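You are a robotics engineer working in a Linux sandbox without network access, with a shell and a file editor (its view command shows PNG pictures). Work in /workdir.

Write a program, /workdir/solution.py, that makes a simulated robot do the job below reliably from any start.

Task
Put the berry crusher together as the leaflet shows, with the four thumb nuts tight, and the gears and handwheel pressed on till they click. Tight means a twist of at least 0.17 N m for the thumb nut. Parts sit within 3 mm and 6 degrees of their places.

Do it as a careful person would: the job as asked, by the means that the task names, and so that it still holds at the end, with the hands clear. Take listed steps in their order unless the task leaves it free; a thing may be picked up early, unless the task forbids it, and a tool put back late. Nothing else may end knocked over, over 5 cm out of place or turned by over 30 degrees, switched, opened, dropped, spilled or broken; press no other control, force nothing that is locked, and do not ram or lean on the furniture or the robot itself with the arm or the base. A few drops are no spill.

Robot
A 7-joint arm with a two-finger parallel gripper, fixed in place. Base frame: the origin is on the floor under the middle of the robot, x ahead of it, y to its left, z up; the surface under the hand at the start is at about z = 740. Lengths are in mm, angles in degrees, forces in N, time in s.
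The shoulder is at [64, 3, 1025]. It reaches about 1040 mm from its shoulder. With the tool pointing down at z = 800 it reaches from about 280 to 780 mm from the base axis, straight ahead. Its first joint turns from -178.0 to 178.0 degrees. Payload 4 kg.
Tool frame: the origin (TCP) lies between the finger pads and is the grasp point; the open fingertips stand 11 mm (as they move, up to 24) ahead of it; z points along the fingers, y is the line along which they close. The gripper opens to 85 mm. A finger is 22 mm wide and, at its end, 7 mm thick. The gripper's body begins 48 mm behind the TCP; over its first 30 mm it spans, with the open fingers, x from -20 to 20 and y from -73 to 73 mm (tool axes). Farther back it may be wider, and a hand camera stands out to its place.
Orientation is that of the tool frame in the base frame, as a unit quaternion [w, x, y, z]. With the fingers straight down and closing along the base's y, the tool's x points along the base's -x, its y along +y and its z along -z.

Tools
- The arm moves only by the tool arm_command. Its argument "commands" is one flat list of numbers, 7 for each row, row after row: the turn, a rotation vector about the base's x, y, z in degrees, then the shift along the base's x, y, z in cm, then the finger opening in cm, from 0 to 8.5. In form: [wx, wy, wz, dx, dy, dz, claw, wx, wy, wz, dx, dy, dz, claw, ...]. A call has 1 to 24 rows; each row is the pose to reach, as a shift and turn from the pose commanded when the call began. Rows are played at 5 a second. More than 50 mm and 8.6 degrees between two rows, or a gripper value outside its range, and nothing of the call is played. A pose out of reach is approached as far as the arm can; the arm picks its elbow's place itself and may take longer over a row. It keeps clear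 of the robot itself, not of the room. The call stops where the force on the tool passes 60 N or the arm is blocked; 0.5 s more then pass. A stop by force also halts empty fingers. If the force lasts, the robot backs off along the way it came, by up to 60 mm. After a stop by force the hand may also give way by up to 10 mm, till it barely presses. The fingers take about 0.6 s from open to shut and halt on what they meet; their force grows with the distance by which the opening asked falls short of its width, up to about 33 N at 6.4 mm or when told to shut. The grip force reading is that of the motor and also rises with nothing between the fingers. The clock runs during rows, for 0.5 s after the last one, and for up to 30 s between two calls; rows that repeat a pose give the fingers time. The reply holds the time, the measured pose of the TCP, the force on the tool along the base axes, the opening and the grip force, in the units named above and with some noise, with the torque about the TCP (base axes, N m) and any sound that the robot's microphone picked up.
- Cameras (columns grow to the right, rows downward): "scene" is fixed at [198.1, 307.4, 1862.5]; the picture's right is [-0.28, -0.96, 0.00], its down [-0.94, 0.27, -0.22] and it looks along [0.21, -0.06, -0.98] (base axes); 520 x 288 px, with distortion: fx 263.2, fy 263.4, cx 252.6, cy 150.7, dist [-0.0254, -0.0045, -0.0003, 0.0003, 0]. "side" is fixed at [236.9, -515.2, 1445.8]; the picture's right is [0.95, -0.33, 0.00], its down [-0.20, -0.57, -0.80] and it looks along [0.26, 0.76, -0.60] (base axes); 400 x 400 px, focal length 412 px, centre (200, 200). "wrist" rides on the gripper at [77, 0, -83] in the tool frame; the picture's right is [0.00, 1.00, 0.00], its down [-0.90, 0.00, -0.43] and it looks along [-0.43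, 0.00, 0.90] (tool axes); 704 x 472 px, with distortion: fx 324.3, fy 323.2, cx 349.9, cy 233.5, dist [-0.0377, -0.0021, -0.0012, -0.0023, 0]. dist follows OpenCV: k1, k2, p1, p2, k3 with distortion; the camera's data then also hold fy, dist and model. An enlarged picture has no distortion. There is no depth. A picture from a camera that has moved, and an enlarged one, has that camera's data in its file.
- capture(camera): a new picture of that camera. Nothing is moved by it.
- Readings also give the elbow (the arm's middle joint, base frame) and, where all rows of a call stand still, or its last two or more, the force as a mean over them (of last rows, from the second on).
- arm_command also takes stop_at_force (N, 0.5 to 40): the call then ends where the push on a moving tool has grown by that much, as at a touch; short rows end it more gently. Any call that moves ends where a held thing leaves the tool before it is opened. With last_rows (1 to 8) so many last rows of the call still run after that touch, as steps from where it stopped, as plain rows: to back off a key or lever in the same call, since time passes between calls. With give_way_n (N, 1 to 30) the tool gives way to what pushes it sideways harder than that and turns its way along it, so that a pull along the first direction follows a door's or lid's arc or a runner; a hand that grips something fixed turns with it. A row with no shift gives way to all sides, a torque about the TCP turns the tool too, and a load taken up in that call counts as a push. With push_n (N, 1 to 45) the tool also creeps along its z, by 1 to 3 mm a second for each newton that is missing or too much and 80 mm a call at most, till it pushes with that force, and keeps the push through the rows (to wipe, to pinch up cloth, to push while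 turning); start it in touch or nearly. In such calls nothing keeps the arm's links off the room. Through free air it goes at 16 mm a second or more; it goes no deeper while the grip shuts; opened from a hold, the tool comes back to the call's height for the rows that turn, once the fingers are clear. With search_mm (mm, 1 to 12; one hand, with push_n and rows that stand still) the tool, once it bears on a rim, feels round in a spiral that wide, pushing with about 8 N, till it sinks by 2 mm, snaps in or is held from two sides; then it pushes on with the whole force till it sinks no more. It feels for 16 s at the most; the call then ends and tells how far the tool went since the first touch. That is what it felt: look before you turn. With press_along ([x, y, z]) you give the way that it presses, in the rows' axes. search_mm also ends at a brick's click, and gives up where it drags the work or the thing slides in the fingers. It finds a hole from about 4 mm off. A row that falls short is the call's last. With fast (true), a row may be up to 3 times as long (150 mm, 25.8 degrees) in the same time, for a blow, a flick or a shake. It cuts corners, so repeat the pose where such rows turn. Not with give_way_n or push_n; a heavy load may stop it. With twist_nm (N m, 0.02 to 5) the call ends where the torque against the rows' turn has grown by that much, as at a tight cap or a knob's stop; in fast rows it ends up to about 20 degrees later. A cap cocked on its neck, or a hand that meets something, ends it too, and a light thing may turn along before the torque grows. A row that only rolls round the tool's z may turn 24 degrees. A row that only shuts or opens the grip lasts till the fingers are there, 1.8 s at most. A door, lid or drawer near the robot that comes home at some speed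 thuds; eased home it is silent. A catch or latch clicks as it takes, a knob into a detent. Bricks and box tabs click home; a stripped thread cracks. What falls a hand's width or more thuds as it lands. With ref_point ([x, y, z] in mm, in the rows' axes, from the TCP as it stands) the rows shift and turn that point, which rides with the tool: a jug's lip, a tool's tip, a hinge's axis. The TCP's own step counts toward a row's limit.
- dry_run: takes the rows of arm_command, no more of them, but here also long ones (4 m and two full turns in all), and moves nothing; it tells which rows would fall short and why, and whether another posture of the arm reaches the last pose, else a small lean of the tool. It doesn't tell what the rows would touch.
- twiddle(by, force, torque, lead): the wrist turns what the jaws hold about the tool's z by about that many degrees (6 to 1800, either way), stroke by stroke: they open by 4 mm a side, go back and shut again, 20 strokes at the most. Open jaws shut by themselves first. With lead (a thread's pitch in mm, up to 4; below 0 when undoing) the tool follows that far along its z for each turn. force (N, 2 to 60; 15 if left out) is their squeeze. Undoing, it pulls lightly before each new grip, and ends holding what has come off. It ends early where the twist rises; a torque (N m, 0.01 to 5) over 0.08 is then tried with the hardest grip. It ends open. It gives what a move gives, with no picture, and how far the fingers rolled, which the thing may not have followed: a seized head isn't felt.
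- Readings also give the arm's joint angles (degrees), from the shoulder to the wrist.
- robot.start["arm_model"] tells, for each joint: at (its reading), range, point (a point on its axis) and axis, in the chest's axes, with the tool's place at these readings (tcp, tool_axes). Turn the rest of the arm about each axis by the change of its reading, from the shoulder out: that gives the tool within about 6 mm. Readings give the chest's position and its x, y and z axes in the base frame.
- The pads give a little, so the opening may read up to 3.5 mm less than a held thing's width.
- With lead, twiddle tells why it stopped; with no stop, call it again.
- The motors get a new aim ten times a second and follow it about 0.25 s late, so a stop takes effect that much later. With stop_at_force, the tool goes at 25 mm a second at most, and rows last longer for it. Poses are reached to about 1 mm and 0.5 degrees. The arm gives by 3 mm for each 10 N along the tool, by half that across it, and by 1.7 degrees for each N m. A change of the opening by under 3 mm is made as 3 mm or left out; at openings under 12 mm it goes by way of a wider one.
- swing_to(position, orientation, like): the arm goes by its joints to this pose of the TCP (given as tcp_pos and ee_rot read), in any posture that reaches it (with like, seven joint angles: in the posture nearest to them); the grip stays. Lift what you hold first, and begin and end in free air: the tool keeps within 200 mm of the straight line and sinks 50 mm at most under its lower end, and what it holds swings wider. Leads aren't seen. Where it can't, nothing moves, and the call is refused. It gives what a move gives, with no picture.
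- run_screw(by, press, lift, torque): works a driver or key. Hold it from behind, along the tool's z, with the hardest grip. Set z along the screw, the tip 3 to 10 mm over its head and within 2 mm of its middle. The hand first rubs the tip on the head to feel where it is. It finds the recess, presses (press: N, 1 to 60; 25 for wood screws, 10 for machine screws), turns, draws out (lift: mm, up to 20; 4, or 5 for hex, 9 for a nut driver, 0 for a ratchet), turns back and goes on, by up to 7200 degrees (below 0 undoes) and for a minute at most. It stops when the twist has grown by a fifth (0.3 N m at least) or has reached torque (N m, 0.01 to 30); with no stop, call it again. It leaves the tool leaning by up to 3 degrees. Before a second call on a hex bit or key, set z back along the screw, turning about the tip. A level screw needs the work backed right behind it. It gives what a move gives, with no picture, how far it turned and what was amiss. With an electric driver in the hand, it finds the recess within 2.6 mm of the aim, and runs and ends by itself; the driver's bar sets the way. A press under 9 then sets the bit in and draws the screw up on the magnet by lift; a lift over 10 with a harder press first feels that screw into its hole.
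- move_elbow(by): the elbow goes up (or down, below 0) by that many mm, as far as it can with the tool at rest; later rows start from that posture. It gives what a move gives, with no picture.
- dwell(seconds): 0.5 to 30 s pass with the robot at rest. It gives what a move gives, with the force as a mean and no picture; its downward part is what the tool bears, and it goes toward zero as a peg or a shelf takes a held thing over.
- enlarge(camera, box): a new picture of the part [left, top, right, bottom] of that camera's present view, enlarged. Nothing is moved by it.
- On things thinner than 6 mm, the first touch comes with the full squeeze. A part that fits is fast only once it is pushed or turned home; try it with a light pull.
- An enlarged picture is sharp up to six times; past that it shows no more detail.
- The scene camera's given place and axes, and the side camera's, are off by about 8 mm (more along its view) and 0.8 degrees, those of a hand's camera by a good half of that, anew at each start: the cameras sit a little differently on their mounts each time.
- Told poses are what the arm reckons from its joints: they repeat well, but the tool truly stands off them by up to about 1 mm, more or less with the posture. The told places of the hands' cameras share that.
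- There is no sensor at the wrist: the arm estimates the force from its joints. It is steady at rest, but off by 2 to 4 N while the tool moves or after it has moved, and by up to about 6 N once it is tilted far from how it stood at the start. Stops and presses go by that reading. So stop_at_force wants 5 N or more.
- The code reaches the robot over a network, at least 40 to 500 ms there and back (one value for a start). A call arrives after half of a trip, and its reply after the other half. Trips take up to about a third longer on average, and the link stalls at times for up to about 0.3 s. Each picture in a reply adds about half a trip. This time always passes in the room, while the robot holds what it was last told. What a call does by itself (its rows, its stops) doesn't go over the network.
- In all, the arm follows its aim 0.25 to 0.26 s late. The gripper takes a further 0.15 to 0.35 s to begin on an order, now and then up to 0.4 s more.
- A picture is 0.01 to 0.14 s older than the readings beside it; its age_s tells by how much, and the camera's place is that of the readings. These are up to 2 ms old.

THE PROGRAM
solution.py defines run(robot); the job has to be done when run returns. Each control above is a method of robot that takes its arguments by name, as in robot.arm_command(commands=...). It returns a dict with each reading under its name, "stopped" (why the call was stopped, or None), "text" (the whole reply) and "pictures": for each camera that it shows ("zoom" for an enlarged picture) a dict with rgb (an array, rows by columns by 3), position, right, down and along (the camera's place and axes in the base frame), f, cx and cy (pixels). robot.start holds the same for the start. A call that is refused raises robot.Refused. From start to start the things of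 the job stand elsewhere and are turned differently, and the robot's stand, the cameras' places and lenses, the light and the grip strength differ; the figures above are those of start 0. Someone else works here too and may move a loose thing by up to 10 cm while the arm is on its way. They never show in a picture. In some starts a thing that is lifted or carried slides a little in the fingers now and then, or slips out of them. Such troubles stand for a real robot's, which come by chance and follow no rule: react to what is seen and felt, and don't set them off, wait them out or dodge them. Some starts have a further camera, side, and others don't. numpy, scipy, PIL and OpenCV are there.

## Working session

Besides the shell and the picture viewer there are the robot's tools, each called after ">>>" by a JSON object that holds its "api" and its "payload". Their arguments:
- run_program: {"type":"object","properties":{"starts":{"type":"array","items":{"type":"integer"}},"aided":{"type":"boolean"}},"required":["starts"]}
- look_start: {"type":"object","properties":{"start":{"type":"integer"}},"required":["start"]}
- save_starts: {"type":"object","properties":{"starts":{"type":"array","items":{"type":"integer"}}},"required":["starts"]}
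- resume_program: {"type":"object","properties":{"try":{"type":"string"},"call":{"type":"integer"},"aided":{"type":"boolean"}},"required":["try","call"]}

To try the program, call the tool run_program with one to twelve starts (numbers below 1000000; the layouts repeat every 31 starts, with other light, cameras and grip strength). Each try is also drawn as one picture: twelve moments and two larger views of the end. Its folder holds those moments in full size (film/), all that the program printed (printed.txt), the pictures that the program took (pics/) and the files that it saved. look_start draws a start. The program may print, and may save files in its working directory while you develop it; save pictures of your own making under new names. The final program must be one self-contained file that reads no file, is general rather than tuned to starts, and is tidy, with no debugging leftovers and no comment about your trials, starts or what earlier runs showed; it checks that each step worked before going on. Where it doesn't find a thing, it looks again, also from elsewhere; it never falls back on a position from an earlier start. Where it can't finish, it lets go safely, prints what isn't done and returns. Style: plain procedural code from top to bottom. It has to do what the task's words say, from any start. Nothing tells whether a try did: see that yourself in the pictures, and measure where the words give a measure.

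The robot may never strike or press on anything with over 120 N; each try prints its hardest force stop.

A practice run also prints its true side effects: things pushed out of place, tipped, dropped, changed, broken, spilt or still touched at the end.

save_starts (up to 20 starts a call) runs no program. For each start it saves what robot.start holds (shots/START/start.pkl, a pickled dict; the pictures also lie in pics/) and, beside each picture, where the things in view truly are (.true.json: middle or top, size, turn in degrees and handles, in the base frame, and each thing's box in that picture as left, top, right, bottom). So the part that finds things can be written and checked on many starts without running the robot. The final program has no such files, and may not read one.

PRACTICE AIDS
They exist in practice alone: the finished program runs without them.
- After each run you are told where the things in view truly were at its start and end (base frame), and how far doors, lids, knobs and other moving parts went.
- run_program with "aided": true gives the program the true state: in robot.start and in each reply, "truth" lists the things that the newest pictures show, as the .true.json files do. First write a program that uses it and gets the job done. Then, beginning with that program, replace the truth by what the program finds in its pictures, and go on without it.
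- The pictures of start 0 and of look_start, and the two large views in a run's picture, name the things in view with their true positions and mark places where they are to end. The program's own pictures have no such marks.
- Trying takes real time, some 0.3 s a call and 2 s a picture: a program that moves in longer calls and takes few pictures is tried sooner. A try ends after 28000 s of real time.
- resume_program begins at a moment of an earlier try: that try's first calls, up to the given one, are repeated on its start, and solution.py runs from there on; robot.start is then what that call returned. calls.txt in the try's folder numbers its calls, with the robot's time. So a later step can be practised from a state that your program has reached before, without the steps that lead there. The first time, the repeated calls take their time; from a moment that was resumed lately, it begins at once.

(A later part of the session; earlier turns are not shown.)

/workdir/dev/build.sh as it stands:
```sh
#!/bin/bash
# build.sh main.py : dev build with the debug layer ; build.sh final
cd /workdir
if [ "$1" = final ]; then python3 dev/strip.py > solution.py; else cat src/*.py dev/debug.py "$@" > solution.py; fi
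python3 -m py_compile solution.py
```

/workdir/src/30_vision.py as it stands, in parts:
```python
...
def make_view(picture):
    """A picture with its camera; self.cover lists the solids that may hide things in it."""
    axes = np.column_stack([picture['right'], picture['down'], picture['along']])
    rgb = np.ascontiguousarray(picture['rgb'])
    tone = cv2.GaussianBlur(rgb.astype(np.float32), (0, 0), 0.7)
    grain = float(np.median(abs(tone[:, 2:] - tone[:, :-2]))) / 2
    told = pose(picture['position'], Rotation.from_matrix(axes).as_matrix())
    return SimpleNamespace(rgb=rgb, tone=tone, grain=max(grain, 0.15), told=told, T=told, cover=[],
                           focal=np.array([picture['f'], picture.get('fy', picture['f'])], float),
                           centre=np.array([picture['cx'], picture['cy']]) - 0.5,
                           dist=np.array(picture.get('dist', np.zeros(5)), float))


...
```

```bash
cd /workdir; sed -n 1345,1730p solution.py
```

```text
def forget(thing):
    S.things = [other for other in S.things if other is not thing]
    S.last_seen[thing.kind.name] = thing.T


# ---------------------------------------------------------------- choosing grasps

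def grasp(point, bearing, tilt, floor, width, cost=0.0, tipping=0.0, past=None):
    """A tool pose in a part's own axes, with the pads on a point and their lowest corner on the level floor.

    The fingers close square to the bearing and tilt about that line; past sets how far that corner lies beyond the point.
    They come in the pose pick and hold in the pose G, which differ where their closing tips the part.
    """
    sin, cos = np.sin(np.radians(tilt)), np.cos(np.radians(tilt))
    drop = point[2] - floor
    tip = np.array([0, 0, (drop - 11 * abs(sin)) / cos])
    if past is not None:
        tip = np.array([np.sign(tilt) * (past * cos + drop * abs(sin) - 11), 0, drop * cos - past * abs(sin)])
    G, pick = (pose(point) @ turn(Z, bearing) @ turn(X, lean) @ turn(Y, tilt) @ turn(X, 180) @ pose(tip - fingertip(width) * Z)
               for lean in (0, tipping))
    return SimpleNamespace(G=G, pick=pick, width=width, tilt=tilt, side=-Z, cost=cost + abs(tilt) / 25 + abs(tipping) / 6)


def wall_grasps(half_x, half_y, top):
    """Grasps on the four thin walls of an open box."""
    grasps = []
    for side, across, along in ((0, half_y, half_x), (180, half_y, half_x), (90, half_x, half_y), (270, half_x, half_y)):
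        for offset, flip, tipping in product((0, -0.3, 0.3, -0.6, 0.6), (1, -1), (0, 8, 16, 24)):
            point = apply(turn(Z, side), (offset * along, across, top - 6))
            grasps += [grasp(point, side + 90 - 90 * flip, tilt, top - 19, 3, 8 * abs(offset), -flip * tipping)
                       for tilt in (0, -8, 8, -16, 16, -25, 25, -35, 35) + (-45, 45, -55, 55) * (offset == 0)]
    return grasps


def grasps_for(name):
    tilts = (0, -8, 8, -16, 16, -24, 24, -32, 32, -40, 40)
    if name == 'pan':
        return wall_grasps(51.4, 68.4, 40)
    if name == 'hopper':
        return wall_grasps(71.7, 64.7, 88)
    if name == 'bearing':
        return [grasp((0, 0, 15), b, t, floor, width, floor / 4 - 1)
                for b, width in ((90, 20.8), (270, 20.8), (0, 36), (180, 36)) for t in tilts for floor in (4, 7.5)]
    if name == 'bar':
        return [grasp((0, y, 10), b, t, floor, 19.6, floor / 4 - 0.75 + abs(y) / 7)
                for b in (90, 270) for t in tilts for floor in (3, 7) for y in (0, -12, 12, -30, 30, -48, 48)]
    if name == 'guard':
        return [grasp((0, 0, 35), b, t, 25, 5.8, abs(t) / 10 + abs(tipping), tipping=tipping)
                for b in (0, 180) for t in tilts for tipping in (0, -5, 5, -10, 10)]
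    if name == 'nut':
        return [grasp((0, 0, 13), b, t, floor, 25.1, floor / 4 - 1) for b in range(0, 360, 15) for t in tilts[:9] for floor in (4, 7)]
    if 'roller' in name:
        return [grasp((6, 0, 0), b, t, floor, 39, abs(t) / 12 + (floor + 10) / 3, tipping) for b in (0, 180) for t in tilts
                for floor, tipping in ((-10, 0), (-8, -12), (-8, 12), (-5, -22), (-5, 22))]
    floor, width = (7.5, 23.4) if name == 'wheel' else (12.8, 24)
    grasps = [grasp((0, 0, 18), b, t, floor, width, past=100 / abs(t) - 0.4 if t else None)
              for b in range(0, 360, 15) for t in (0, -22, 22, -30, 30, -38, 38, -46, 46)]
    points = S.kinds[name].model.points
    handle = points[points[:, 2] > 25]
    return [g for g in grasps if gap(hand_model(width + 16), apply(inverse(g.G), handle)) > 8]


def fallen_wheel_grasps():
    """Grasps on the wheel's handle and rim. They set it down as it lay, or so tilted that it tips onto its back."""
    _, on_rim, on_handle = SIDES['wheel']
    holds = [(shift(36, 0, 29 + rise / 5) @ turn(Z, about) @ turn(Y, rise - 90) @ shift(max(0, rise - 30) / 5), 6, 17.8, on_handle, abs(about) / 20)
             for rise in (10, 17, 24, 32, 40, 48) for about in range(-30, 31, 10) if abs(about) <= 54 - rise]
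    holds += [(turn(Z, about) @ shift(45.2, 0, 6.7) @ turn(Y, -90) @ turn(Z, 90), 16, 13.4, on_rim, 1) for about in range(45, 316, 15)]
    grasps = []
    for (H, depth, width, side, cost), flip in product(holds, (0, 180)):
        G, rise = H @ turn(Z, flip) @ shift(z=depth - fingertip(width)), angle_between(H[:3, 2], -Z) - 90
        ways = [(rotation(unit(np.cross(H[:3, 2], Z)) * tilt) @ -Z, tilt / 15) for tilt in (rise + 32, rise + 40, rise + 48) if tilt < 59]
        grasps += [SimpleNamespace(G=G, pick=G, width=width, tilt=90, side=down, cost=cost + price) for down, price in ways + [(side, 0)]]
    return grasps


def fallen_hopper_grasps():
    """Grasps on the hopper's tabs and throat. They set it down on a narrow side."""
    grasps = []
    for spin, flip in product((0, 180), repeat=2):
        on_side, on_rim = turn(Y, 90) @ turn(Z, spin), turn(X, 180) @ turn(Z, spin)
        holds = [(on_side, -Z, grasp((1.5, 0, 70), 90 + flip, tilt, 59, 3)) for tilt in (0, -15, 15, -30, 30)]
        holds += [(on_rim, -np.sign(tilt) * direction(flip), grasp((0, 35.4, -6), flip, tilt, -19, 3)) for tilt in (-45, 45, -55, 55)]
        for M, down, g in holds:
            g.G = g.pick = inverse(M) @ g.G
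            g.side = SIDES['hopper'][1] * (np.sign(down @ M[:3, 0]), 1, 1)
            grasps.append(g)
    return grasps


def pinch_grasps(thing):
    """Grasps for a part on any of its sides. Each names the side on which it can set the part down."""
    kind, side = thing.kind, lying_side(thing.kind, thing.T)
    if kind.name == 'wheel':
        return fallen_wheel_grasps()
    if kind.name == 'hopper':
        return fallen_hopper_grasps()
    M, grasps = rest_pose(kind, side), []
    for (axis, width, point), half in product(pinches_across(kind, side), (90, -90)):
        bearing, point = heading(M[:3, :3] @ axis) + half, apply(M, point)
        cost = norm(point[:2]) / 20
        ways = [(-Z, grasp(point, bearing, tilt, max(point[2] - 8, 1.5) + more, width, cost + more / 4, tipping))
                for tilt, tipping, more in product((0, -20, 20, -40, 40), (0, -8, 8, -16, 16), (0, 3, 6))]
        for tilt in (-45, 45, -35, 35, -55, 55):
            down, (cos, sin, _) = -np.sign(tilt) * direction(bearing), direction(abs(tilt))
            depth = ((apply(M, kind.model.corners) - point) @ down).max()
            ways.append((down, grasp(point, bearing, tilt, max(point[2] - 11 * sin - 4, 1.5), width,
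                                     cost + abs(abs(tilt) - 45) / 10 - abs(tilt) / 25, past=max(22 * cos - depth + 1.5, 11 * cos - 4))))
        for down, g in ways:
            g.G, g.pick, g.side = inverse(M) @ g.G, inverse(M) @ g.pick, (down @ M[:3, :3]).round(6)
            if gap(hand_model(width + 6), apply(inverse(g.G), kind.model.points)) > 1:
                grasps.append(g)
    return grasps


def hand_model(opening):
    key = round(opening)
    if key not in S.hands:
        S.hands[key] = make_model(hand_solids(key), step=4)
    return S.hands[key]


def gap(model, points):
    """About the least distance from the points to a model, if under 30 mm; below zero inside it."""
    points = points[((points > model.low - 30) & (points < model.high + 30)).all(1)]
    return min([30.0] + [(points @ n.T - d).max(1).min() for n, d in model.walls if len(points)])


def clearance(model, T, but=None):
    """How far a model in this pose stays from the known things."""
    least = 30.0
    for thing in S.things:
        if thing is not but and thing is not S.held:
            M, other = inverse(thing.T) @ T, thing.kind.model
            corners = apply(M, box(*np.column_stack([model.low, model.high]).ravel()).reshape(-1, 3))
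            if (corners.min(0) < other.high + 30).all() and (corners.max(0) > other.low - 30).all():
                least = min(least, gap(other, apply(M, model.points)), gap(model, apply(inverse(M), other.points)))
    return least


def bench_room(T, opening):
    """The room that the hand's body has to spare over the bench; none if the fingertips would touch."""
    corners = hand_model(opening).corners
    heights = apply(T, corners)[:, 2] - S.bench
    return heights[corners[:, 2] < -20].min() - 8 if heights.min() > 1 else 0.0


def crowding(T, opening, but=None):
    """The price of the hand's nearness to things in a pose; infinite where it would touch."""
    room = bench_room(T, opening)
    if room > 1:
        room = min(room, clearance(hand_model(opening), T, but))
    return 3 * max(0, 1 - room / 6) ** 2 if room > 1 else np.inf


def pick_options(things, grasps):
    """Ways to take one of these things, each with its opening and its price, the cheapest first."""
    queue = []
    for thing, g in product(things, grasps):
        T = thing.T @ g.pick
        cost = g.cost + max(strain(T), strain(T @ shift(z=-70)), strain(raised(T, 50)))
        cost += 4 * sum(norm((T - other)[:3, 3]) < 15 and norm(rotation_vector(T @ inverse(other))) < 12 for other in S.shunned)
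        if cost < np.inf and angle_between(T[:3, 2], -Z) < 61:
            queue.append((cost, len(queue), SimpleNamespace(**vars(g), thing=thing, opening=None)))
    heapq.heapify(queue)
    while queue:
        cost, order, option = heapq.heappop(queue)
        if option.opening:
            yield cost, option
            continue
        T = option.thing.T @ option.pick
        middle = middle_of(option.thing.kind, option.thing.T)[None]
        cost += 1.5 * hidden(cover_for(T, option.thing), middle, (T @ S.mount)[:3, 3])[0]
        for rank, extra in enumerate((20, 13, 9) if option.width < 10 else (16, 10, 6)):
            opening = option.width + extra
            price = crowding(T, opening, option.thing) + 0.4 * rank
            if price < np.inf and all(crowding(T @ shift(z=-back), opening, option.thing) < np.inf for back in (20, 45, 70)):
                heapq.heappush(queue, (cost + price, order + rank / 3, SimpleNamespace(**{**vars(option), 'opening': opening})))
                if price < 0.4 * rank + 0.4:
                    break


def leaving_price(T, opening, thing):
    """The price of opening the hand in a pose and drawing it back; infinite where that cannot be done."""
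    price = crowding(T, opening, thing) if strain(T @ shift(z=-30)) < np.inf else np.inf
    clear = price < np.inf and all(crowding(T @ shift(z=-back), opening, thing) < np.inf for back in (20, 45))
    return price if clear else np.inf


def best_plan(options, places_for, back=50 * Z, spare=14):
    """The cheapest pair of a pick and a place to let go; places_for(option) lists part poses with their prices."""
    best, least = None, 25.0
    for cost, option in options:
        if cost > least - 1.5:
            break
        places = [(price + max(strain(place @ option.G), strain(pose(back) @ place @ option.G)), place)
                  for place, price in places_for(option)]
        for price, place in sorted(places, key=lambda entry: entry[0]):
            if cost + price < least:
                T = place @ option.G
                total = cost + price + leaving_price(T, release_opening(option, spare), option.thing)
                if total < least and crowding(pose(back) @ T, option.width, option.thing) < np.inf:
                    best, least = (option, place), total
    return best


def free_spots(thing):
    """A few points on the bench, well within reach and far from other things; the best first."""
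    others = [footprint(other.kind, other.T) for other in S.things if other is not thing]
    enough, ranked, spots = 60 + abs(thing.kind.model.corners[:, :2]).max(), [], []
    for x, y in product(range(-450, 451, 20), repeat=2):
        spot = apply(S.frame, (x, y, 0))[:2]
        radius, inward = norm(spot - S.shoulder[:2]), cv2.pointPolygonTest(S.used_bench, spot.tolist(), True)
        if 380 < radius < 640 and inward > 15:
            room = min(enough, inward + 50, *(-cv2.pointPolygonTest(other, spot.tolist(), True) for other in others))
            ranked.append((abs(radius - 520) / 8 + norm(spot - thing.T[:2, 3]) / 10 - room, spot))
    for _, spot in sorted(ranked, key=lambda entry: entry[0]):
        if len(spots) < 6 and all(norm(spot - other) > 70 for other in spots):
            spots.append(spot)
    return spots


def free_places(thing, spot, side):
    """The poses on this side and over this spot in which a thing would stand clear of all others, with their prices."""
    places = []
    for yaw in range(0, 360, 30):
        T = flat_pose(*spot, S.bench, yaw) @ rest_pose(thing.kind, side)
        room = clearance(thing.kind.model, T, thing)
        if room > 10 and all(cv2.pointPolygonTest(S.used_bench, p, True) > -15 for p in footprint(thing.kind, T)[:, 0].tolist()):
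            places.append((T, (30 - room) / 10))
    return places


def ways_aside(thing, turns):
    """Pairs of a pick and a free place that leave a part so many quarter turns from upright."""
    kind = thing.kind
    grasps = [g for g in grasps_for(kind.name) + pinch_grasps(thing) if turns_left(kind, g.side) == turns
              and bench_room(raised(rest_pose(kind, g.side), S.bench) @ g.G, release_opening(g, 14)) > 1]
    options = list(islice(pick_options([thing], grasps), 40))
    for spot in free_spots(thing) if options else ():
        places = {side: free_places(thing, spot, np.array(side)) for side in {tuple(option.side) for _, option in options}}
        while plan := best_plan(options, lambda option: places[tuple(option.side)]):
            yield plan
            places = {side: [entry for entry in entries if entry[0] is not plan[1]] for side, entries in places.items()}


def plan_aside(thing, plan_onward):
    """A pick and a free place for a part, from where it can be turned further upright or plan_onward finds a way."""
    kind, now = thing.kind, thing.T
    for turns in range(turns_left(kind, lying_side(kind, now)) + 1):
        for option, place in islice(ways_aside(thing, turns), 40):
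            thing.T = place if turns else place @ inverse(rest_pose(kind, option.side)) @ rest_pose(kind, -Z)
            leads_on = plan_onward([thing]) or any(next(ways_aside(thing, fewer), None) for fewer in range(turns))
            thing.T = now
            if leads_on:
                return option, place


def plan_shove(thing, opening):
    """The hand's pose behind a thing and the move that pushes it nearest to a free place; None where there is no room."""
    model, hand, spots = thing.kind.model, hand_model(opening), free_spots(thing)
    points, middle = apply(thing.T, model.points), middle_of(thing.kind, thing.T)
    level = points[:, 2].min() + 3 + fingertip(opening)
    points = np.vstack([points - down * Z for down in range(0, 100, 15)])
    room, best, least = min(clearance(model, thing.T, thing), 4) - 1, None, np.inf
    for bearing, roll in product(range(0, 360, 15), (0, 180)):
        way, T = direction(bearing), flat_pose(*middle[:2], level, bearing + roll) @ turn(X, 180)
        behind = (pose(-way * back) @ T for back in range(150, 0, -2))
        T = next((P for P in behind if gap(hand, apply(inverse(P), points)) < 6), None)
        if T is None or max(strain(raised(T, up)) + crowding(raised(T, up), opening, thing) for up in (0, 30, 60, 90)) == np.inf:
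            continue
        for length in range(15, 121, 15):
            P, moved = pose(way * length) @ T, pose(way * length) @ thing.T
            if strain(P) + crowding(P, opening, thing) == np.inf or clearance(model, moved, thing) < room:
                break
            left = min((norm((middle + way * length)[:2] - spot) + 20 * rank for rank, spot in enumerate(spots)), default=np.inf)
            if left < least and length > 15:
                best, least = (T, way * length), left
    return best


def release_opening(held, spare=5):
    return max(held.width + spare, 13)


def headroom(T):
    """How far the hand in this pose, and its load, stay from the bench and from the known things."""
    bodies = [(hand_model(S.width), T), (S.held.kind.model, T @ S.held.grip)] if S.held else [(hand_model(85), T)]
    return min(min(clearance(model, P), apply(P, model.corners)[:, 2].min() - S.bench + 6) for model, P in bodies)


def high_route(T, floor):
    """The lowest way to a pose, up, round and down, that stays clear of things."""
    best, most = None, -np.inf
    for level in np.arange(max(S.bench + floor, min(S.aim[2, 3], T[2, 3])), S.bench + floor + 440, 40):
        start = lifted(S.aim, level)
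        poses = [start] + arc(start, lifted(T, level))
        room = min(map(headroom, poses))
        if room > most:
            best, most = poses, room
        if room > 18:
            break
    if most < 0:
        raise Trouble('there is no clear way for the hand')
    return best


def hazard(points):
    """How bad it is to carry the load over these points: near other things, the frame, the bench's edge or the arm's limits."""
    def beyond(outline):
        return -np.array([cv2.pointPolygonTest(outline, point, True) for point in points.tolist()])

    size = norm((S.held.kind.model.high - S.held.kind.model.low)[:2]) / 2
    total = 1 + np.maximum(beyond(S.used_bench) + 50, 0) / 8 + np.maximum(abs(cdist(points, [S.shoulder[:2]])[:, 0] - 500) - 160, 0) / 10
    total += np.maximum(size + 35 - beyond(footprint(S.kinds['frame'], S.frame)), 0) / 5
    return total + sum(4 * np.clip(1 - beyond(footprint(thing.kind, thing.T)) / (size + 30), 0, 1)
                       for thing in S.things if thing is not S.held)


def safe_track(start, end):
    """The line over the bench, from one point to another, along which a load meets the least hazard."""
    low, high = S.used_bench.min((0, 1)), S.used_bench.max((0, 1))
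    points = np.vstack([start, end, np.mgrid[low[0]:high[0]:25, low[1]:high[1]:25].reshape(2, -1).T])
    lengths, hazards = cdist(points, points).astype(np.float32) + 0.01, hazard(points).astype(np.float32)
    near = lengths < 60
    near[0, 1] = True
    before = dijkstra(near * lengths * np.where(lengths < 60, hazards + hazards[:, None], 1000), False, 1, return_predecessors=True)[1]
    track = [0]
    while track[-1] != 1:
        track.append(before[track[-1]])
    return points[track]


def lowest_rise(T):
    """The least rise of a pose at which the hand and its load are clear of things, as they are all the way above."""
    poses = ((up, within_reach(raised(T, up))) for up in range(320, 0, -8))
    clear = takewhile(lambda entry: headroom(entry[1]) > 18, poses)
    return min(((strain(P) == np.inf, up) for up, P in clear), default=(True, 320))[1]


def into_the_open():
    """The nearest pose beside the present one from which the hand and its load can go straight up."""
    tight = min(4, headroom(S.aim) - 1)
    for distance, bearing in [(0, 0), *product(range(10, 91, 10), range(0, 360, 30))]:
        P = pose(distance * direction(bearing)) @ S.aim
        if strain(P) < np.inf and all(headroom(Q) > tight for Q in line(S.aim, P, 6) + line(P, raised(P, 140), 8)):
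            return P
    return S.aim


def low_route(T):
    """The way for a load to a pose: along a safe track, and everywhere as low as is clear. None if the arm cannot follow it."""
    def load(P):
        return middle_of(S.held.kind, P @ S.held.grip)

    track = safe_track(load(S.aim)[:2], load(T)[:2])
    marks = np.r_[0, np.cumsum(np.linalg.norm(np.diff(track, axis=0), axis=1))]
    poses = [S.aim] + arc(S.aim, T, int(marks[-1] / 24) + 1)
    poses = [pose([np.interp(mark, marks, along) for along in track.T] + [S.bench] - load(P)) @ P
             for P, mark in zip(poses, np.linspace(0, marks[-1], len(poses)))]
    rises = ndimage.maximum_filter1d([lowest_rise(P) for P in poses], 3)
    poses = [within_reach(raised(P, up)) for P, up in zip(poses, rises)]
    easy = [P for P in poses if strain(P) < np.inf]
    return easy if len(easy) > len(poses) - 3 and min(map(headroom, poses)) > 18 else None


def travel(T, floor=0.0, opening=None):
    """Go to a pose by a clear way; the fingers take a new opening once the hand has risen."""
    start = into_the_open()
    if norm(start - S.aim) > 1:
        go(start, step=10)
    unwind()
    poses = (S.held and low_route(T) or high_route(T, floor)) + [T]
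    if opening is not None and opening != S.opening:
        go(poses[0])
        S.opening = opening
    go(*poses, step=25 if S.held else 45)


# ---------------------------------------------------------------- taking and carrying

FIRM_GRIP = (0.4, 0.3, 0.4, 0.4, 0.5, 0.4)


def refit(thing, views, span, enough=PRESENT):
    """Fit a thing at rest to new views, within span mm of where it was; gives the share of its edges that the last one meets."""
```

```bash
cd /workdir; sed -i 's/A picture with its camera; self.cover lists the solids that may hide things in it./A picture with its camera; its cover lists the solids that may hide things in it./' src/30_vision.py; printf '\n\n' >> src/30_vision.py; dev/build.sh final; grep -n -B3 "^# -----" solution.py | head -80; awk 'length>150' solution.py | wc -l; md5sum solution.py; cp solution.py /tmp/final_v1.py; cp -r src /tmp/src_final_v1
```

```text
20-S = SimpleNamespace()
21-
22-
23:# ---------------------------------------------------------------- geometry
--
83-    return float(np.degrees(np.arccos(np.clip(unit(a) @ unit(b), -1, 1))))
84-
85-
86:# ---------------------------------------------------------------- solid models
--
186-    return [(n @ T[:3, :3].T, d + n @ (T[:3, :3].T @ T[:3, 3])) for n, d in planes]
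187-
188-
189:# ---------------------------------------------------------------- pictures and edge fitting
--
389-    return shares[0] - shares[1]
390-
391-
392:# ---------------------------------------------------------------- the crusher and the hand
--
539-        box(30, 79, -45, 45, -168, -137)]
540-
541-
542:# ---------------------------------------------------------------- moving the arm
--
721-    return offset
722-
723-
724:# ---------------------------------------------------------------- looking
--
911-    S.mount_error, S.fastened, S.channels = np.eye(4), False, []
912-
913-
914:# ---------------------------------------------------------------- finding the loose parts
--
1088-    return [thing for thing in S.things if thing.kind.name == name and not thing.seated]
1089-
1090-
1091:# ---------------------------------------------------------------- finding a part that was moved or has fallen
--
1349-    S.last_seen[thing.kind.name] = thing.T
1350-
1351-
1352:# ---------------------------------------------------------------- choosing grasps
--
1723-    go(*poses, step=25 if S.held else 45)
1724-
1725-
1726:# ---------------------------------------------------------------- taking and carrying
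--
1900-    set_down(places[int(np.argmin(prices))][0])
1901-
1902-
1903:# ---------------------------------------------------------------- fitting a part
--
2144-    persist(lambda: try_step(step), step)
2145-
2146-
2147:# ---------------------------------------------------------------- the job
0
db93a3498740a261f3c7c9388f139dae  solution.py
```

>>> {"api": "run_program", "payload": {"starts": [16,17,18,19,20,21,22,23,24,25]}}

```text
start 16: the program ran to its end; ended at 1721 s after 610 calls; force stops 0; side effects: none; picture: runs/027_start16/film.png
truly, at the start (base frame, mm): juice pan middle [445.0, 505.0, 760.0], turned -42.0 degrees; bronze bearing middle [507.0, 115.0, 753.0], turned -140.0 degrees; bronze bearing middle [602.0, 461.0, 753.0], turned -41.0 degrees; bronze bearing middle [480.0, 24.0, 753.0], turned -84.0 degrees; bronze bearing middle [290.0, 443.0, 753.0], turned 14.0 degrees; splash guard middle [239.0, 345.0, 764.0], turned -59.0 degrees; clamp bar middle [417.0, 178.0, 751.0], turned 45.0 degrees; splash guard middle [278.0, 369.0, 764.0], turned -59.0 degrees; clamp bar middle [312.0, 266.0, 751.0], turned 141.0 degrees; red roller middle [617.0, -35.0, 759.0], turned 53.0 degrees; blue roller middle [606.0, 95.0, 759.0], turned 42.0 degrees; hopper middle [327.0, 659.0, 784.0], turned 56.0 degrees; thumb nut middle [534.0, -53.0, 750.0], turned 15.0 degrees; thumb nut middle [631.0, -160.0, 750.0], turned -23.0 degrees; thumb nut middle [441.0, 64.0, 750.0], turned 130.0 degrees; thumb nut middle [353.0, 130.0, 750.0], turned 29.0 degrees
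truly, at the end (base frame, mm): juice pan middle [523.0, 283.0, 765.0], turned 135.0 degrees; bronze bearing middle [460.0, 317.0, 823.0], turned 135.0 degrees; bronze bearing middle [587.0, 250.0, 823.0], turned -45.0 degrees; bronze bearing middle [490.0, 346.0, 823.0], turned -45.0 degrees; bronze bearing middle [556.0, 220.0, 823.0], turned -45.0 degrees; clamp bar middle [571.0, 235.0, 848.0], turned -45.0 degrees; splash guard middle [556.0, 317.0, 816.0], turned 135.0 degrees; clamp bar middle [475.0, 332.0, 848.0], turned 135.0 degrees; red roller middle [522.0, 254.0, 829.0], turned 45.0 degrees; blue roller middle [545.0, 291.0, 829.0], turned -135.0 degrees; hopper middle [524.0, 283.0, 897.0], turned -45.0 degrees; thumb nut middle [612.0, 276.0, 868.0], turned 35.0 degrees; thumb nut middle [434.0, 290.0, 868.0], turned 1.0 degrees; thumb nut middle [516.0, 372.0, 868.0], turned 145.0 degrees; thumb nut middle [530.0, 194.0, 868.0], turned -77.0 degrees; red gear middle [572.0, 204.0, 829.0], turned 45.0 degrees
The berry crusher is put together.

start 17: the program ran to its end; ended at 2049 s after 692 calls; force stops 0; side effects: none; picture: runs/027_start17/film.png
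truly, at the start (base frame, mm): juice pan middle [306.0, 518.0, 760.0], turned -43.0 degrees; bronze bearing middle [534.0, 502.0, 753.0], turned -109.0 degrees; bronze bearing middle [192.0, 374.0, 753.0], turned -27.0 degrees; bronze bearing middle [110.0, 423.0, 753.0], turned 96.0 degrees; bronze bearing middle [193.0, 464.0, 753.0], turned -129.0 degrees; splash guard middle [42.0, 587.0, 764.0], turned -77.0 degrees; clamp bar middle [191.0, 289.0, 751.0], turned -144.0 degrees; splash guard middle [87.0, 597.0, 764.0], turned -77.0 degrees; clamp bar middle [301.0, 326.0, 751.0], turned 32.0 degrees; red roller middle [469.0, 88.0, 759.0], turned 45.0 degrees; blue roller middle [543.0, 149.0, 759.0], turned 31.0 degrees; hopper middle [207.0, 708.0, 784.0], turned -23.0 degrees; thumb nut middle [386.0, 224.0, 750.0], turned 116.0 degrees; thumb nut middle [426.0, 42.0, 750.0], turned 179.0 degrees; thumb nut middle [583.0, -79.0, 750.0], turned 71.0 degrees; thumb nut middle [341.0, 167.0, 750.0], turned 136.0 degrees
truly, at the end (base frame, mm): juice pan middle [417.0, 389.0, 765.0], turned -45.0 degrees; bronze bearing middle [450.0, 326.0, 823.0], turned 135.0 degrees; bronze bearing middle [384.0, 453.0, 823.0], turned 135.0 degrees; bronze bearing middle [481.0, 356.0, 823.0], turned -45.0 degrees; bronze bearing middle [353.0, 422.0, 823.0], turned 135.0 degrees; splash guard middle [383.0, 356.0, 816.0], turned 135.0 degrees; clamp bar middle [369.0, 438.0, 848.0], turned 135.0 degrees; splash guard middle [450.0, 423.0, 816.0], turned 135.0 degrees; clamp bar middle [466.0, 341.0, 848.0], turned 135.0 degrees; red roller middle [416.0, 360.0, 829.0], turned 45.0 degrees; blue roller middle [440.0, 398.0, 829.0], turned -135.0 degrees; hopper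 middle [418.0, 389.0, 897.0], turned 135.0 degrees; thumb nut middle [410.0, 478.0, 868.0], turned 117.0 degrees; thumb nut middle [328.0, 396.0, 868.0], turned -165.0 degrees; thumb nut middle [506.0, 382.0, 868.0], turned 89.0 degrees; thumb nut middle [424.0, 300.0, 868.0], turned -156.0 degrees
The berry crusher is put together.

start 18: the program ran to its end; ended at 1795 s after 622 calls; force stops 0; side effects: none; picture: runs/027_start18/film.png
truly, at the start (base frame, mm): juice pan middle [488.0, 520.0, 760.0], turned -32.0 degrees; bronze bearing middle [327.0, 392.0, 753.0], turned -108.0 degrees; bronze bearing middle [348.0, 255.0, 753.0], turned -153.0 degrees; bronze bearing middle [456.0, 84.0, 753.0], turned -111.0 degrees; bronze bearing middle [261.0, 336.0, 753.0], turned -101.0 degrees; splash guard middle [178.0, 440.0, 764.0], turned -30.0 degrees; clamp bar middle [446.0, 199.0, 751.0], turned 58.0 degrees; splash guard middle [201.0, 480.0, 764.0], turned -30.0 degrees; clamp bar middle [501.0, 229.0, 751.0], turned -129.0 degrees; red roller middle [686.0, 5.0, 759.0], turned 46.0 degrees; blue roller middle [702.0, 82.0, 759.0], turned 47.0 degrees; hopper middle [263.0, 660.0, 784.0], turned 168.0 degrees; thumb nut middle [650.0, -78.0, 750.0], turned 5.0 degrees; thumb nut middle [795.0, 107.0, 750.0], turned -94.0 degrees; thumb nut middle [672.0, 271.0, 750.0], turned -81.0 degrees; thumb nut middle [569.0, -4.0, 750.0], turned 91.0 degrees
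truly, at the end (base frame, mm): juice pan middle [559.0, 318.0, 765.0], turned 135.0 degrees; bronze bearing middle [592.0, 255.0, 823.0], turned 135.0 degrees; bronze bearing middle [622.0, 286.0, 823.0], turned 135.0 degrees; bronze bearing middle [526.0, 382.0, 823.0], turned -45.0 degrees; bronze bearing middle [495.0, 352.0, 823.0], turned 135.0 degrees; splash guard middle [592.0, 351.0, 816.0], turned 135.0 degrees; clamp bar middle [511.0, 367.0, 848.0], turned -45.0 degrees; splash guard middle [525.0, 285.0, 816.0], turned 135.0 degrees; clamp bar middle [607.0, 270.0, 848.0], turned 135.0 degrees; red roller middle [558.0, 289.0, 829.0], turned 45.0 degrees; blue roller middle [581.0, 327.0, 829.0], turned -135.0 degrees; hopper middle [558.0, 318.0, 897.0], turned 135.0 degrees; thumb nut middle [470.0, 325.0, 868.0], turned 25.0 degrees; thumb nut middle [648.0, 311.0, 868.0], turned -77.0 degrees; thumb nut middle [566.0, 229.0, 868.0], turned -68.0 degrees; thumb nut middle [552.0, 407.0, 868.0], turned 107.0 degrees
The berry crusher is put together.

start 19: the program ran to its end; ended at 2053 s after 720 calls; force stops 0; side effects: none; picture: runs/027_start19/film.png
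truly, at the start (base frame, mm): juice pan middle [467.0, 560.0, 760.0], turned 32.0 degrees; bronze bearing middle [72.0, 396.0, 753.0], turned -136.0 degrees; bronze bearing middle [298.0, 368.0, 753.0], turned -19.0 degrees; bronze bearing middle [262.0, 409.0, 753.0], turned -167.0 degrees; bronze bearing middle [232.0, 328.0, 753.0], turned -152.0 degrees; splash guard middle [122.0, 485.0, 764.0], turned -79.0 degrees; clamp bar middle [384.0, 138.0, 751.0], turned 39.0 degrees; splash guard middle [167.0, 494.0, 764.0], turned -79.0 degrees; clamp bar middle [442.0, 175.0, 751.0], turned -119.0 degrees; red roller middle [591.0, 46.0, 759.0], turned 44.0 degrees; blue roller middle [641.0, 100.0, 759.0], turned 41.0 degrees; hopper middle [279.0, 633.0, 784.0], turned -150.0 degrees; thumb nut middle [660.0, -78.0, 750.0], turned -69.0 degrees; thumb nut middle [459.0, 55.0, 750.0], turned 128.0 degrees; thumb nut middle [551.0, 194.0, 750.0], turned 101.0 degrees; thumb nut middle [589.0, -112.0, 750.0], turned -74.0 degrees
truly, at the end (base frame, mm): juice pan middle [488.0, 318.0, 765.0], turned -45.0 degrees; bronze bearing middle [551.0, 286.0, 823.0], turned 135.0 degrees; bronze bearing middle [521.0, 255.0, 823.0], turned -45.0 degrees; bronze bearing middle [455.0, 382.0, 823.0], turned 135.0 degrees; bronze bearing middle [424.0, 351.0, 823.0], turned 135.0 degrees; splash guard middle [521.0, 351.0, 816.0], turned 135.0 degrees; clamp bar middle [439.0, 367.0, 848.0], turned -45.0 degrees; splash guard middle [454.0, 285.0, 816.0], turned 135.0 degrees; clamp bar middle [535.0, 271.0, 848.0], turned 135.0 degrees; red roller middle [487.0, 289.0, 829.0], turned 45.0 degrees; blue roller middle [510.0, 327.0, 829.0], turned -135.0 degrees;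 hopper middle [485.0, 323.0, 901.0], turned 135.0 degrees; thumb nut middle [399.0, 325.0, 868.0], turned -57.0 degrees; thumb nut middle [577.0, 311.0, 868.0], turned 138.0 degrees; thumb nut middle [495.0, 229.0, 868.0], turned 118.0 degrees; thumb nut middle [481.0, 407.0, 868.0], turned -58.0 degrees
The berry crusher is put together.

start 20: the program ran to its end; ended at 2118 s after 672 calls; force stops 0; side effects: none; picture: runs/027_start20/film.png
truly, at the start (base frame, mm): juice pan middle [474.0, 476.0, 760.0], turned 87.0 degrees; bronze bearing middle [59.0, 447.0, 753.0], turned -47.0 degrees; bronze bearing middle [373.0, 394.0, 753.0], turned 20.0 degrees; bronze bearing middle [102.0, 384.0, 753.0], turned -20.0 degrees; bronze bearing middle [482.0, 12.0, 753.0], turned 3.0 degrees; splash guard middle [218.0, 406.0, 764.0], turned -48.0 degrees; clamp bar middle [375.0, 209.0, 751.0], turned 45.0 degrees; splash guard middle [253.0, 436.0, 764.0], turned -48.0 degrees; clamp bar middle [479.0, 163.0, 751.0], turned -133.0 degrees; red roller middle [612.0, 29.0, 759.0], turned 51.0 degrees; blue roller middle [702.0, 86.0, 759.0], turned 55.0 degrees; hopper middle [281.0, 639.0, 784.0], turned -96.0 degrees; thumb nut middle [437.0, 119.0, 750.0], turned 21.0 degrees; thumb nut middle [280.0, 233.0, 750.0], turned -170.0 degrees; thumb nut middle [315.0, 195.0, 750.0], turned -114.0 degrees; thumb nut middle [622.0, -139.0, 750.0], turned 117.0 degrees
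truly, at the end (base frame, mm): juice pan middle [523.0, 284.0, 765.0], turned -45.0 degrees; bronze bearing middle [490.0, 347.0, 823.0], turned 135.0 degrees; bronze bearing middle [587.0, 250.0, 823.0], turned -45.0 degrees; bronze bearing middle [460.0, 316.0, 823.0], turned -45.0 degrees; bronze bearing middle [556.0, 220.0, 823.0], turned -45.0 degrees; splash guard middle [489.0, 250.0, 816.0], turned 135.0 degrees; clamp bar middle [476.0, 332.0, 848.0], turned -45.0 degrees; splash guard middle [556.0, 317.0, 816.0], turned 135.0 degrees; clamp bar middle [572.0, 235.0, 848.0], turned 135.0 degrees; red roller middle [522.0, 254.0, 829.0], turned 45.0 degrees; blue roller middle [545.0, 291.0, 829.0], turned -135.0 degrees; hopper middle [281.0, 639.0, 784.0], turned -96.0 degrees; thumb nut middle [516.0, 372.0, 868.0], turned 35.0 degrees; thumb nut middle [612.0, 276.0, 868.0], turned 64.0 degrees; thumb nut middle [530.0, 194.0, 868.0], turned -65.0 degrees; thumb nut middle [434.0, 290.0, 868.0], turned 126.0 degrees
Stopped: the wheel cannot be reached. Not fitted: wheel, hopper

start 21: the program ran to its end; ended at 2264 s after 652 calls; force stops 0; side effects: none; picture: runs/027_start21/film.png
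truly, at the start (base frame, mm): juice pan middle [599.0, 550.0, 760.0], turned -133.0 degrees; bronze bearing middle [180.0, 406.0, 753.0], turned -124.0 degrees; bronze bearing middle [678.0, 133.0, 753.0], turned 13.0 degrees; bronze bearing middle [162.0, 519.0, 753.0], turned 10.0 degrees; bronze bearing middle [343.0, 260.0, 753.0], turned 80.0 degrees; splash guard middle [375.0, 393.0, 764.0], turned -53.0 degrees; clamp bar middle [400.0, 169.0, 751.0], turned 76.0 degrees; splash guard middle [412.0, 420.0, 764.0], turned -53.0 degrees; clamp bar middle [524.0, 175.0, 751.0], turned 41.0 degrees; red roller middle [696.0, 15.0, 759.0], turned 52.0 degrees; blue roller middle [770.0, 34.0, 759.0], turned 46.0 degrees; hopper middle [324.0, 634.0, 784.0], turned -36.0 degrees; thumb nut middle [749.0, -140.0, 750.0], turned -39.0 degrees; thumb nut middle [519.0, 74.0, 750.0], turned -152.0 degrees; thumb nut middle [570.0, 24.0, 750.0], turned 31.0 degrees; thumb nut middle [894.0, -34.0, 750.0], turned 36.0 degrees
truly, at the end (base frame, mm): juice pan middle [594.0, 283.0, 765.0], turned 135.0 degrees; bronze bearing middle [531.0, 316.0, 823.0], turned 135.0 degrees; bronze bearing middle [627.0, 219.0, 823.0], turned -45.0 degrees; bronze bearing middle [658.0, 250.0, 823.0], turned -45.0 degrees; bronze bearing middle [561.0, 347.0, 823.0], turned -45.0 degrees; splash guard middle [560.0, 250.0, 816.0], turned 135.0 degrees; clamp bar middle [546.0, 332.0, 848.0], turned -45.0 degrees; splash guard middle [627.0, 317.0, 816.0], turned 135.0 degrees; clamp bar middle [642.0, 235.0, 848.0], turned -45.0 degrees; red roller middle [593.0, 254.0, 829.0], turned 45.0 degrees; blue roller middle [616.0, 292.0, 829.0], turned -135.0 degrees; hopper middle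 [324.0, 634.0, 784.0], turned -36.0 degrees; thumb nut middle [683.0, 276.0, 868.0], turned -20.0 degrees; thumb nut middle [587.0, 372.0, 868.0], turned -144.0 degrees; thumb nut middle [505.0, 290.0, 868.0], turned 45.0 degrees; thumb nut middle [601.0, 194.0, 868.0], turned 55.0 degrees
Stopped: the wheel cannot be reached. Not fitted: wheel, hopper

start 22: the program ran to its end; ended at 2151 s after 673 calls; force stops 0; side effects: none; picture: runs/027_start22/film.png
truly, at the start (base frame, mm): juice pan middle [459.0, 659.0, 760.0], turned -87.0 degrees; bronze bearing middle [81.0, 632.0, 753.0], turned 2.0 degrees; bronze bearing middle [444.0, 246.0, 753.0], turned 176.0 degrees; bronze bearing middle [257.0, 390.0, 753.0], turned 152.0 degrees; bronze bearing middle [374.0, 553.0, 753.0], turned 51.0 degrees; splash guard middle [236.0, 499.0, 764.0], turned -9.0 degrees; clamp bar middle [368.0, 324.0, 751.0], turned -131.0 degrees; splash guard middle [243.0, 544.0, 764.0], turned -9.0 degrees; clamp bar middle [479.0, 296.0, 751.0], turned 44.0 degrees; red roller middle [622.0, 137.0, 759.0], turned 43.0 degrees; blue roller middle [652.0, 196.0, 759.0], turned 46.0 degrees; hopper middle [342.0, 806.0, 784.0], turned 53.0 degrees; thumb nut middle [486.0, 206.0, 750.0], turned -104.0 degrees; thumb nut middle [813.0, 105.0, 750.0], turned -41.0 degrees; thumb nut middle [654.0, 391.0, 750.0], turned -178.0 degrees; thumb nut middle [504.0, 109.0, 750.0], turned 129.0 degrees
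truly, at the end (base frame, mm): juice pan middle [524.0, 423.0, 765.0], turned -45.0 degrees; bronze bearing middle [587.0, 391.0, 823.0], turned -45.0 degrees; bronze bearing middle [460.0, 458.0, 823.0], turned 135.0 degrees; bronze bearing middle [490.0, 488.0, 823.0], turned 135.0 degrees; bronze bearing middle [556.0, 361.0, 823.0], turned -45.0 degrees; splash guard middle [490.0, 391.0, 816.0], turned -45.0 degrees; clamp bar middle [474.0, 472.0, 848.0], turned 136.0 degrees; splash guard middle [557.0, 458.0, 816.0], turned -45.0 degrees; clamp bar middle [571.0, 377.0, 848.0], turned 135.0 degrees; red roller middle [522.0, 396.0, 830.0], turned 45.0 degrees; blue roller middle [546.0, 433.0, 829.0], turned -135.0 degrees; hopper middle [524.0, 424.0, 897.0], turned -45.0 degrees; thumb nut middle [434.0, 432.0, 868.0], turned -90.0 degrees; thumb nut middle [530.0, 335.0, 868.0], turned -31.0 degrees; thumb nut middle [612.0, 417.0, 868.0], turned 104.0 degrees; thumb nut middle [516.0, 514.0, 868.0], turned 145.0 degrees
The berry crusher is put together.

start 23: the program ran to its end; ended at 1663 s after 626 calls; force stops 0; side effects: none; picture: runs/027_start23/film.png
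truly, at the start (base frame, mm): juice pan middle [376.0, 465.0, 760.0], turned 37.0 degrees; bronze bearing middle [254.0, 372.0, 753.0], turned -81.0 degrees; bronze bearing middle [302.0, 337.0, 753.0], turned 52.0 degrees; bronze bearing middle [230.0, 287.0, 753.0], turned -31.0 degrees; bronze bearing middle [379.0, 612.0, 753.0], turned 19.0 degrees; splash guard middle [120.0, 392.0, 764.0], turned -58.0 degrees; clamp bar middle [347.0, 167.0, 751.0], turned 13.0 degrees; splash guard middle [159.0, 416.0, 764.0], turned -58.0 degrees; clamp bar middle [419.0, 225.0, 751.0], turned 54.0 degrees; red roller middle [552.0, 75.0, 759.0], turned 48.0 degrees; blue roller middle [621.0, 91.0, 759.0], turned 46.0 degrees; hopper middle [244.0, 682.0, 784.0], turned -42.0 degrees; thumb nut middle [611.0, -54.0, 750.0], turned -19.0 degrees; thumb nut middle [802.0, 40.0, 750.0], turned -68.0 degrees; thumb nut middle [486.0, 49.0, 750.0], turned -108.0 degrees; thumb nut middle [446.0, 97.0, 750.0], turned -152.0 degrees
truly, at the end (base frame, mm): juice pan middle [489.0, 317.0, 765.0], turned -45.0 degrees; bronze bearing middle [455.0, 382.0, 823.0], turned 135.0 degrees; bronze bearing middle [425.0, 352.0, 823.0], turned -45.0 degrees; bronze bearing middle [551.0, 285.0, 823.0], turned -45.0 degrees; bronze bearing middle [521.0, 255.0, 823.0], turned -45.0 degrees; splash guard middle [454.0, 285.0, 816.0], turned -45.0 degrees; clamp bar middle [440.0, 367.0, 848.0], turned -45.0 degrees; splash guard middle [522.0, 351.0, 816.0], turned 135.0 degrees; clamp bar middle [537.0, 270.0, 848.0], turned 135.0 degrees; red roller middle [487.0, 290.0, 829.0], turned 45.0 degrees; blue roller middle [510.0, 326.0, 829.0], turned -135.0 degrees; hopper middle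 [490.0, 318.0, 897.0], turned 135.0 degrees; thumb nut middle [481.0, 407.0, 868.0], turned -5.0 degrees; thumb nut middle [495.0, 229.0, 868.0], turned -57.0 degrees; thumb nut middle [399.0, 325.0, 868.0], turned -100.0 degrees; thumb nut middle [577.0, 311.0, 868.0], turned -142.0 degrees
The berry crusher is put together.

start 24: the program ran to its end; ended at 1742 s after 672 calls; force stops 0; side effects: none; picture: runs/027_start24/film.png
truly, at the start (base frame, mm): juice pan middle [420.0, 619.0, 760.0], turned -48.0 degrees; bronze bearing middle [280.0, 289.0, 753.0], turned -1.0 degrees; bronze bearing middle [638.0, 550.0, 753.0], turned -159.0 degrees; bronze bearing middle [291.0, 460.0, 753.0], turned 136.0 degrees; bronze bearing middle [587.0, 500.0, 753.0], turned -9.0 degrees; splash guard middle [130.0, 568.0, 764.0], turned -62.0 degrees; clamp bar middle [291.0, 367.0, 751.0], turned -126.0 degrees; splash guard middle [171.0, 589.0, 764.0], turned -62.0 degrees; clamp bar middle [409.0, 252.0, 751.0], turned -125.0 degrees; red roller middle [570.0, 137.0, 759.0], turned 52.0 degrees; blue roller middle [626.0, 199.0, 759.0], turned 46.0 degrees; hopper middle [228.0, 738.0, 784.0], turned -123.0 degrees; thumb nut middle [653.0, 6.0, 750.0], turned -136.0 degrees; thumb nut middle [576.0, -22.0, 750.0], turned -161.0 degrees; thumb nut middle [708.0, 48.0, 750.0], turned 167.0 degrees; thumb nut middle [770.0, 235.0, 750.0], turned 164.0 degrees
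truly, at the end (base frame, mm): juice pan middle [488.0, 389.0, 765.0], turned 135.0 degrees; bronze bearing middle [424.0, 422.0, 823.0], turned -45.0 degrees; bronze bearing middle [521.0, 326.0, 823.0], turned 135.0 degrees; bronze bearing middle [455.0, 453.0, 823.0], turned 135.0 degrees; bronze bearing middle [551.0, 356.0, 823.0], turned -45.0 degrees; splash guard middle [455.0, 356.0, 816.0], turned 135.0 degrees; clamp bar middle [440.0, 437.0, 848.0], turned 135.0 degrees; splash guard middle [521.0, 423.0, 816.0], turned 135.0 degrees; clamp bar middle [536.0, 341.0, 848.0], turned 135.0 degrees; red roller middle [487.0, 360.0, 829.0], turned 45.0 degrees; blue roller middle [510.0, 398.0, 829.0], turned -135.0 degrees; hopper middle [488.0, 389.0, 897.0], turned 135.0 degrees; thumb nut middle [481.0, 478.0, 868.0], turned -119.0 degrees; thumb nut middle [399.0, 396.0, 868.0], turned -143.0 degrees; thumb nut middle [577.0, 382.0, 868.0], turned -177.0 degrees; thumb nut middle [495.0, 300.0, 868.0], turned 179.0 degrees
The berry crusher is put together.

start 25: the program ran to its end; ended at 1849 s after 652 calls; force stops 0; side effects: none; picture: runs/027_start25/film.png
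truly, at the start (base frame, mm): juice pan middle [459.0, 539.0, 760.0], turned -52.0 degrees; bronze bearing middle [351.0, 363.0, 753.0], turned -25.0 degrees; bronze bearing middle [496.0, 94.0, 753.0], turned -72.0 degrees; bronze bearing middle [434.0, 229.0, 753.0], turned -9.0 degrees; bronze bearing middle [303.0, 410.0, 753.0], turned 60.0 degrees; splash guard middle [186.0, 525.0, 764.0], turned -50.0 degrees; clamp bar middle [404.0, 192.0, 751.0], turned 45.0 degrees; splash guard middle [221.0, 555.0, 764.0], turned -50.0 degrees; clamp bar middle [683.0, 331.0, 751.0], turned 42.0 degrees; red roller middle [619.0, 81.0, 759.0], turned 47.0 degrees; blue roller middle [646.0, 153.0, 759.0], turned 48.0 degrees; hopper middle [340.0, 667.0, 784.0], turned -127.0 degrees; thumb nut middle [488.0, 175.0, 750.0], turned 122.0 degrees; thumb nut middle [603.0, -41.0, 750.0], turned -174.0 degrees; thumb nut middle [370.0, 310.0, 750.0], turned 53.0 degrees; thumb nut middle [780.0, -4.0, 750.0], turned 159.0 degrees
truly, at the end (base frame, mm): juice pan middle [523.0, 353.0, 765.0], turned 135.0 degrees; bronze bearing middle [556.0, 291.0, 823.0], turned -45.0 degrees; bronze bearing middle [586.0, 321.0, 823.0], turned -45.0 degrees; bronze bearing middle [490.0, 417.0, 823.0], turned 135.0 degrees; bronze bearing middle [459.0, 386.0, 823.0], turned -45.0 degrees; splash guard middle [489.0, 321.0, 816.0], turned 135.0 degrees; clamp bar middle [475.0, 402.0, 848.0], turned -45.0 degrees; splash guard middle [557.0, 386.0, 816.0], turned 135.0 degrees; clamp bar middle [571.0, 306.0, 848.0], turned -45.0 degrees; red roller middle [522.0, 324.0, 829.0], turned 45.0 degrees; blue roller middle [545.0, 362.0, 829.0], turned -135.0 degrees; hopper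 middle [523.0, 355.0, 897.0], turned 135.0 degrees; thumb nut middle [612.0, 347.0, 868.0], turned 140.0 degrees; thumb nut middle [516.0, 443.0, 868.0], turned -163.0 degrees; thumb nut middle [434.0, 361.0, 868.0], turned 61.0 degrees; thumb nut middle [530.0, 265.0, 868.0], turned 170.0 degrees
The berry crusher is put together.
```

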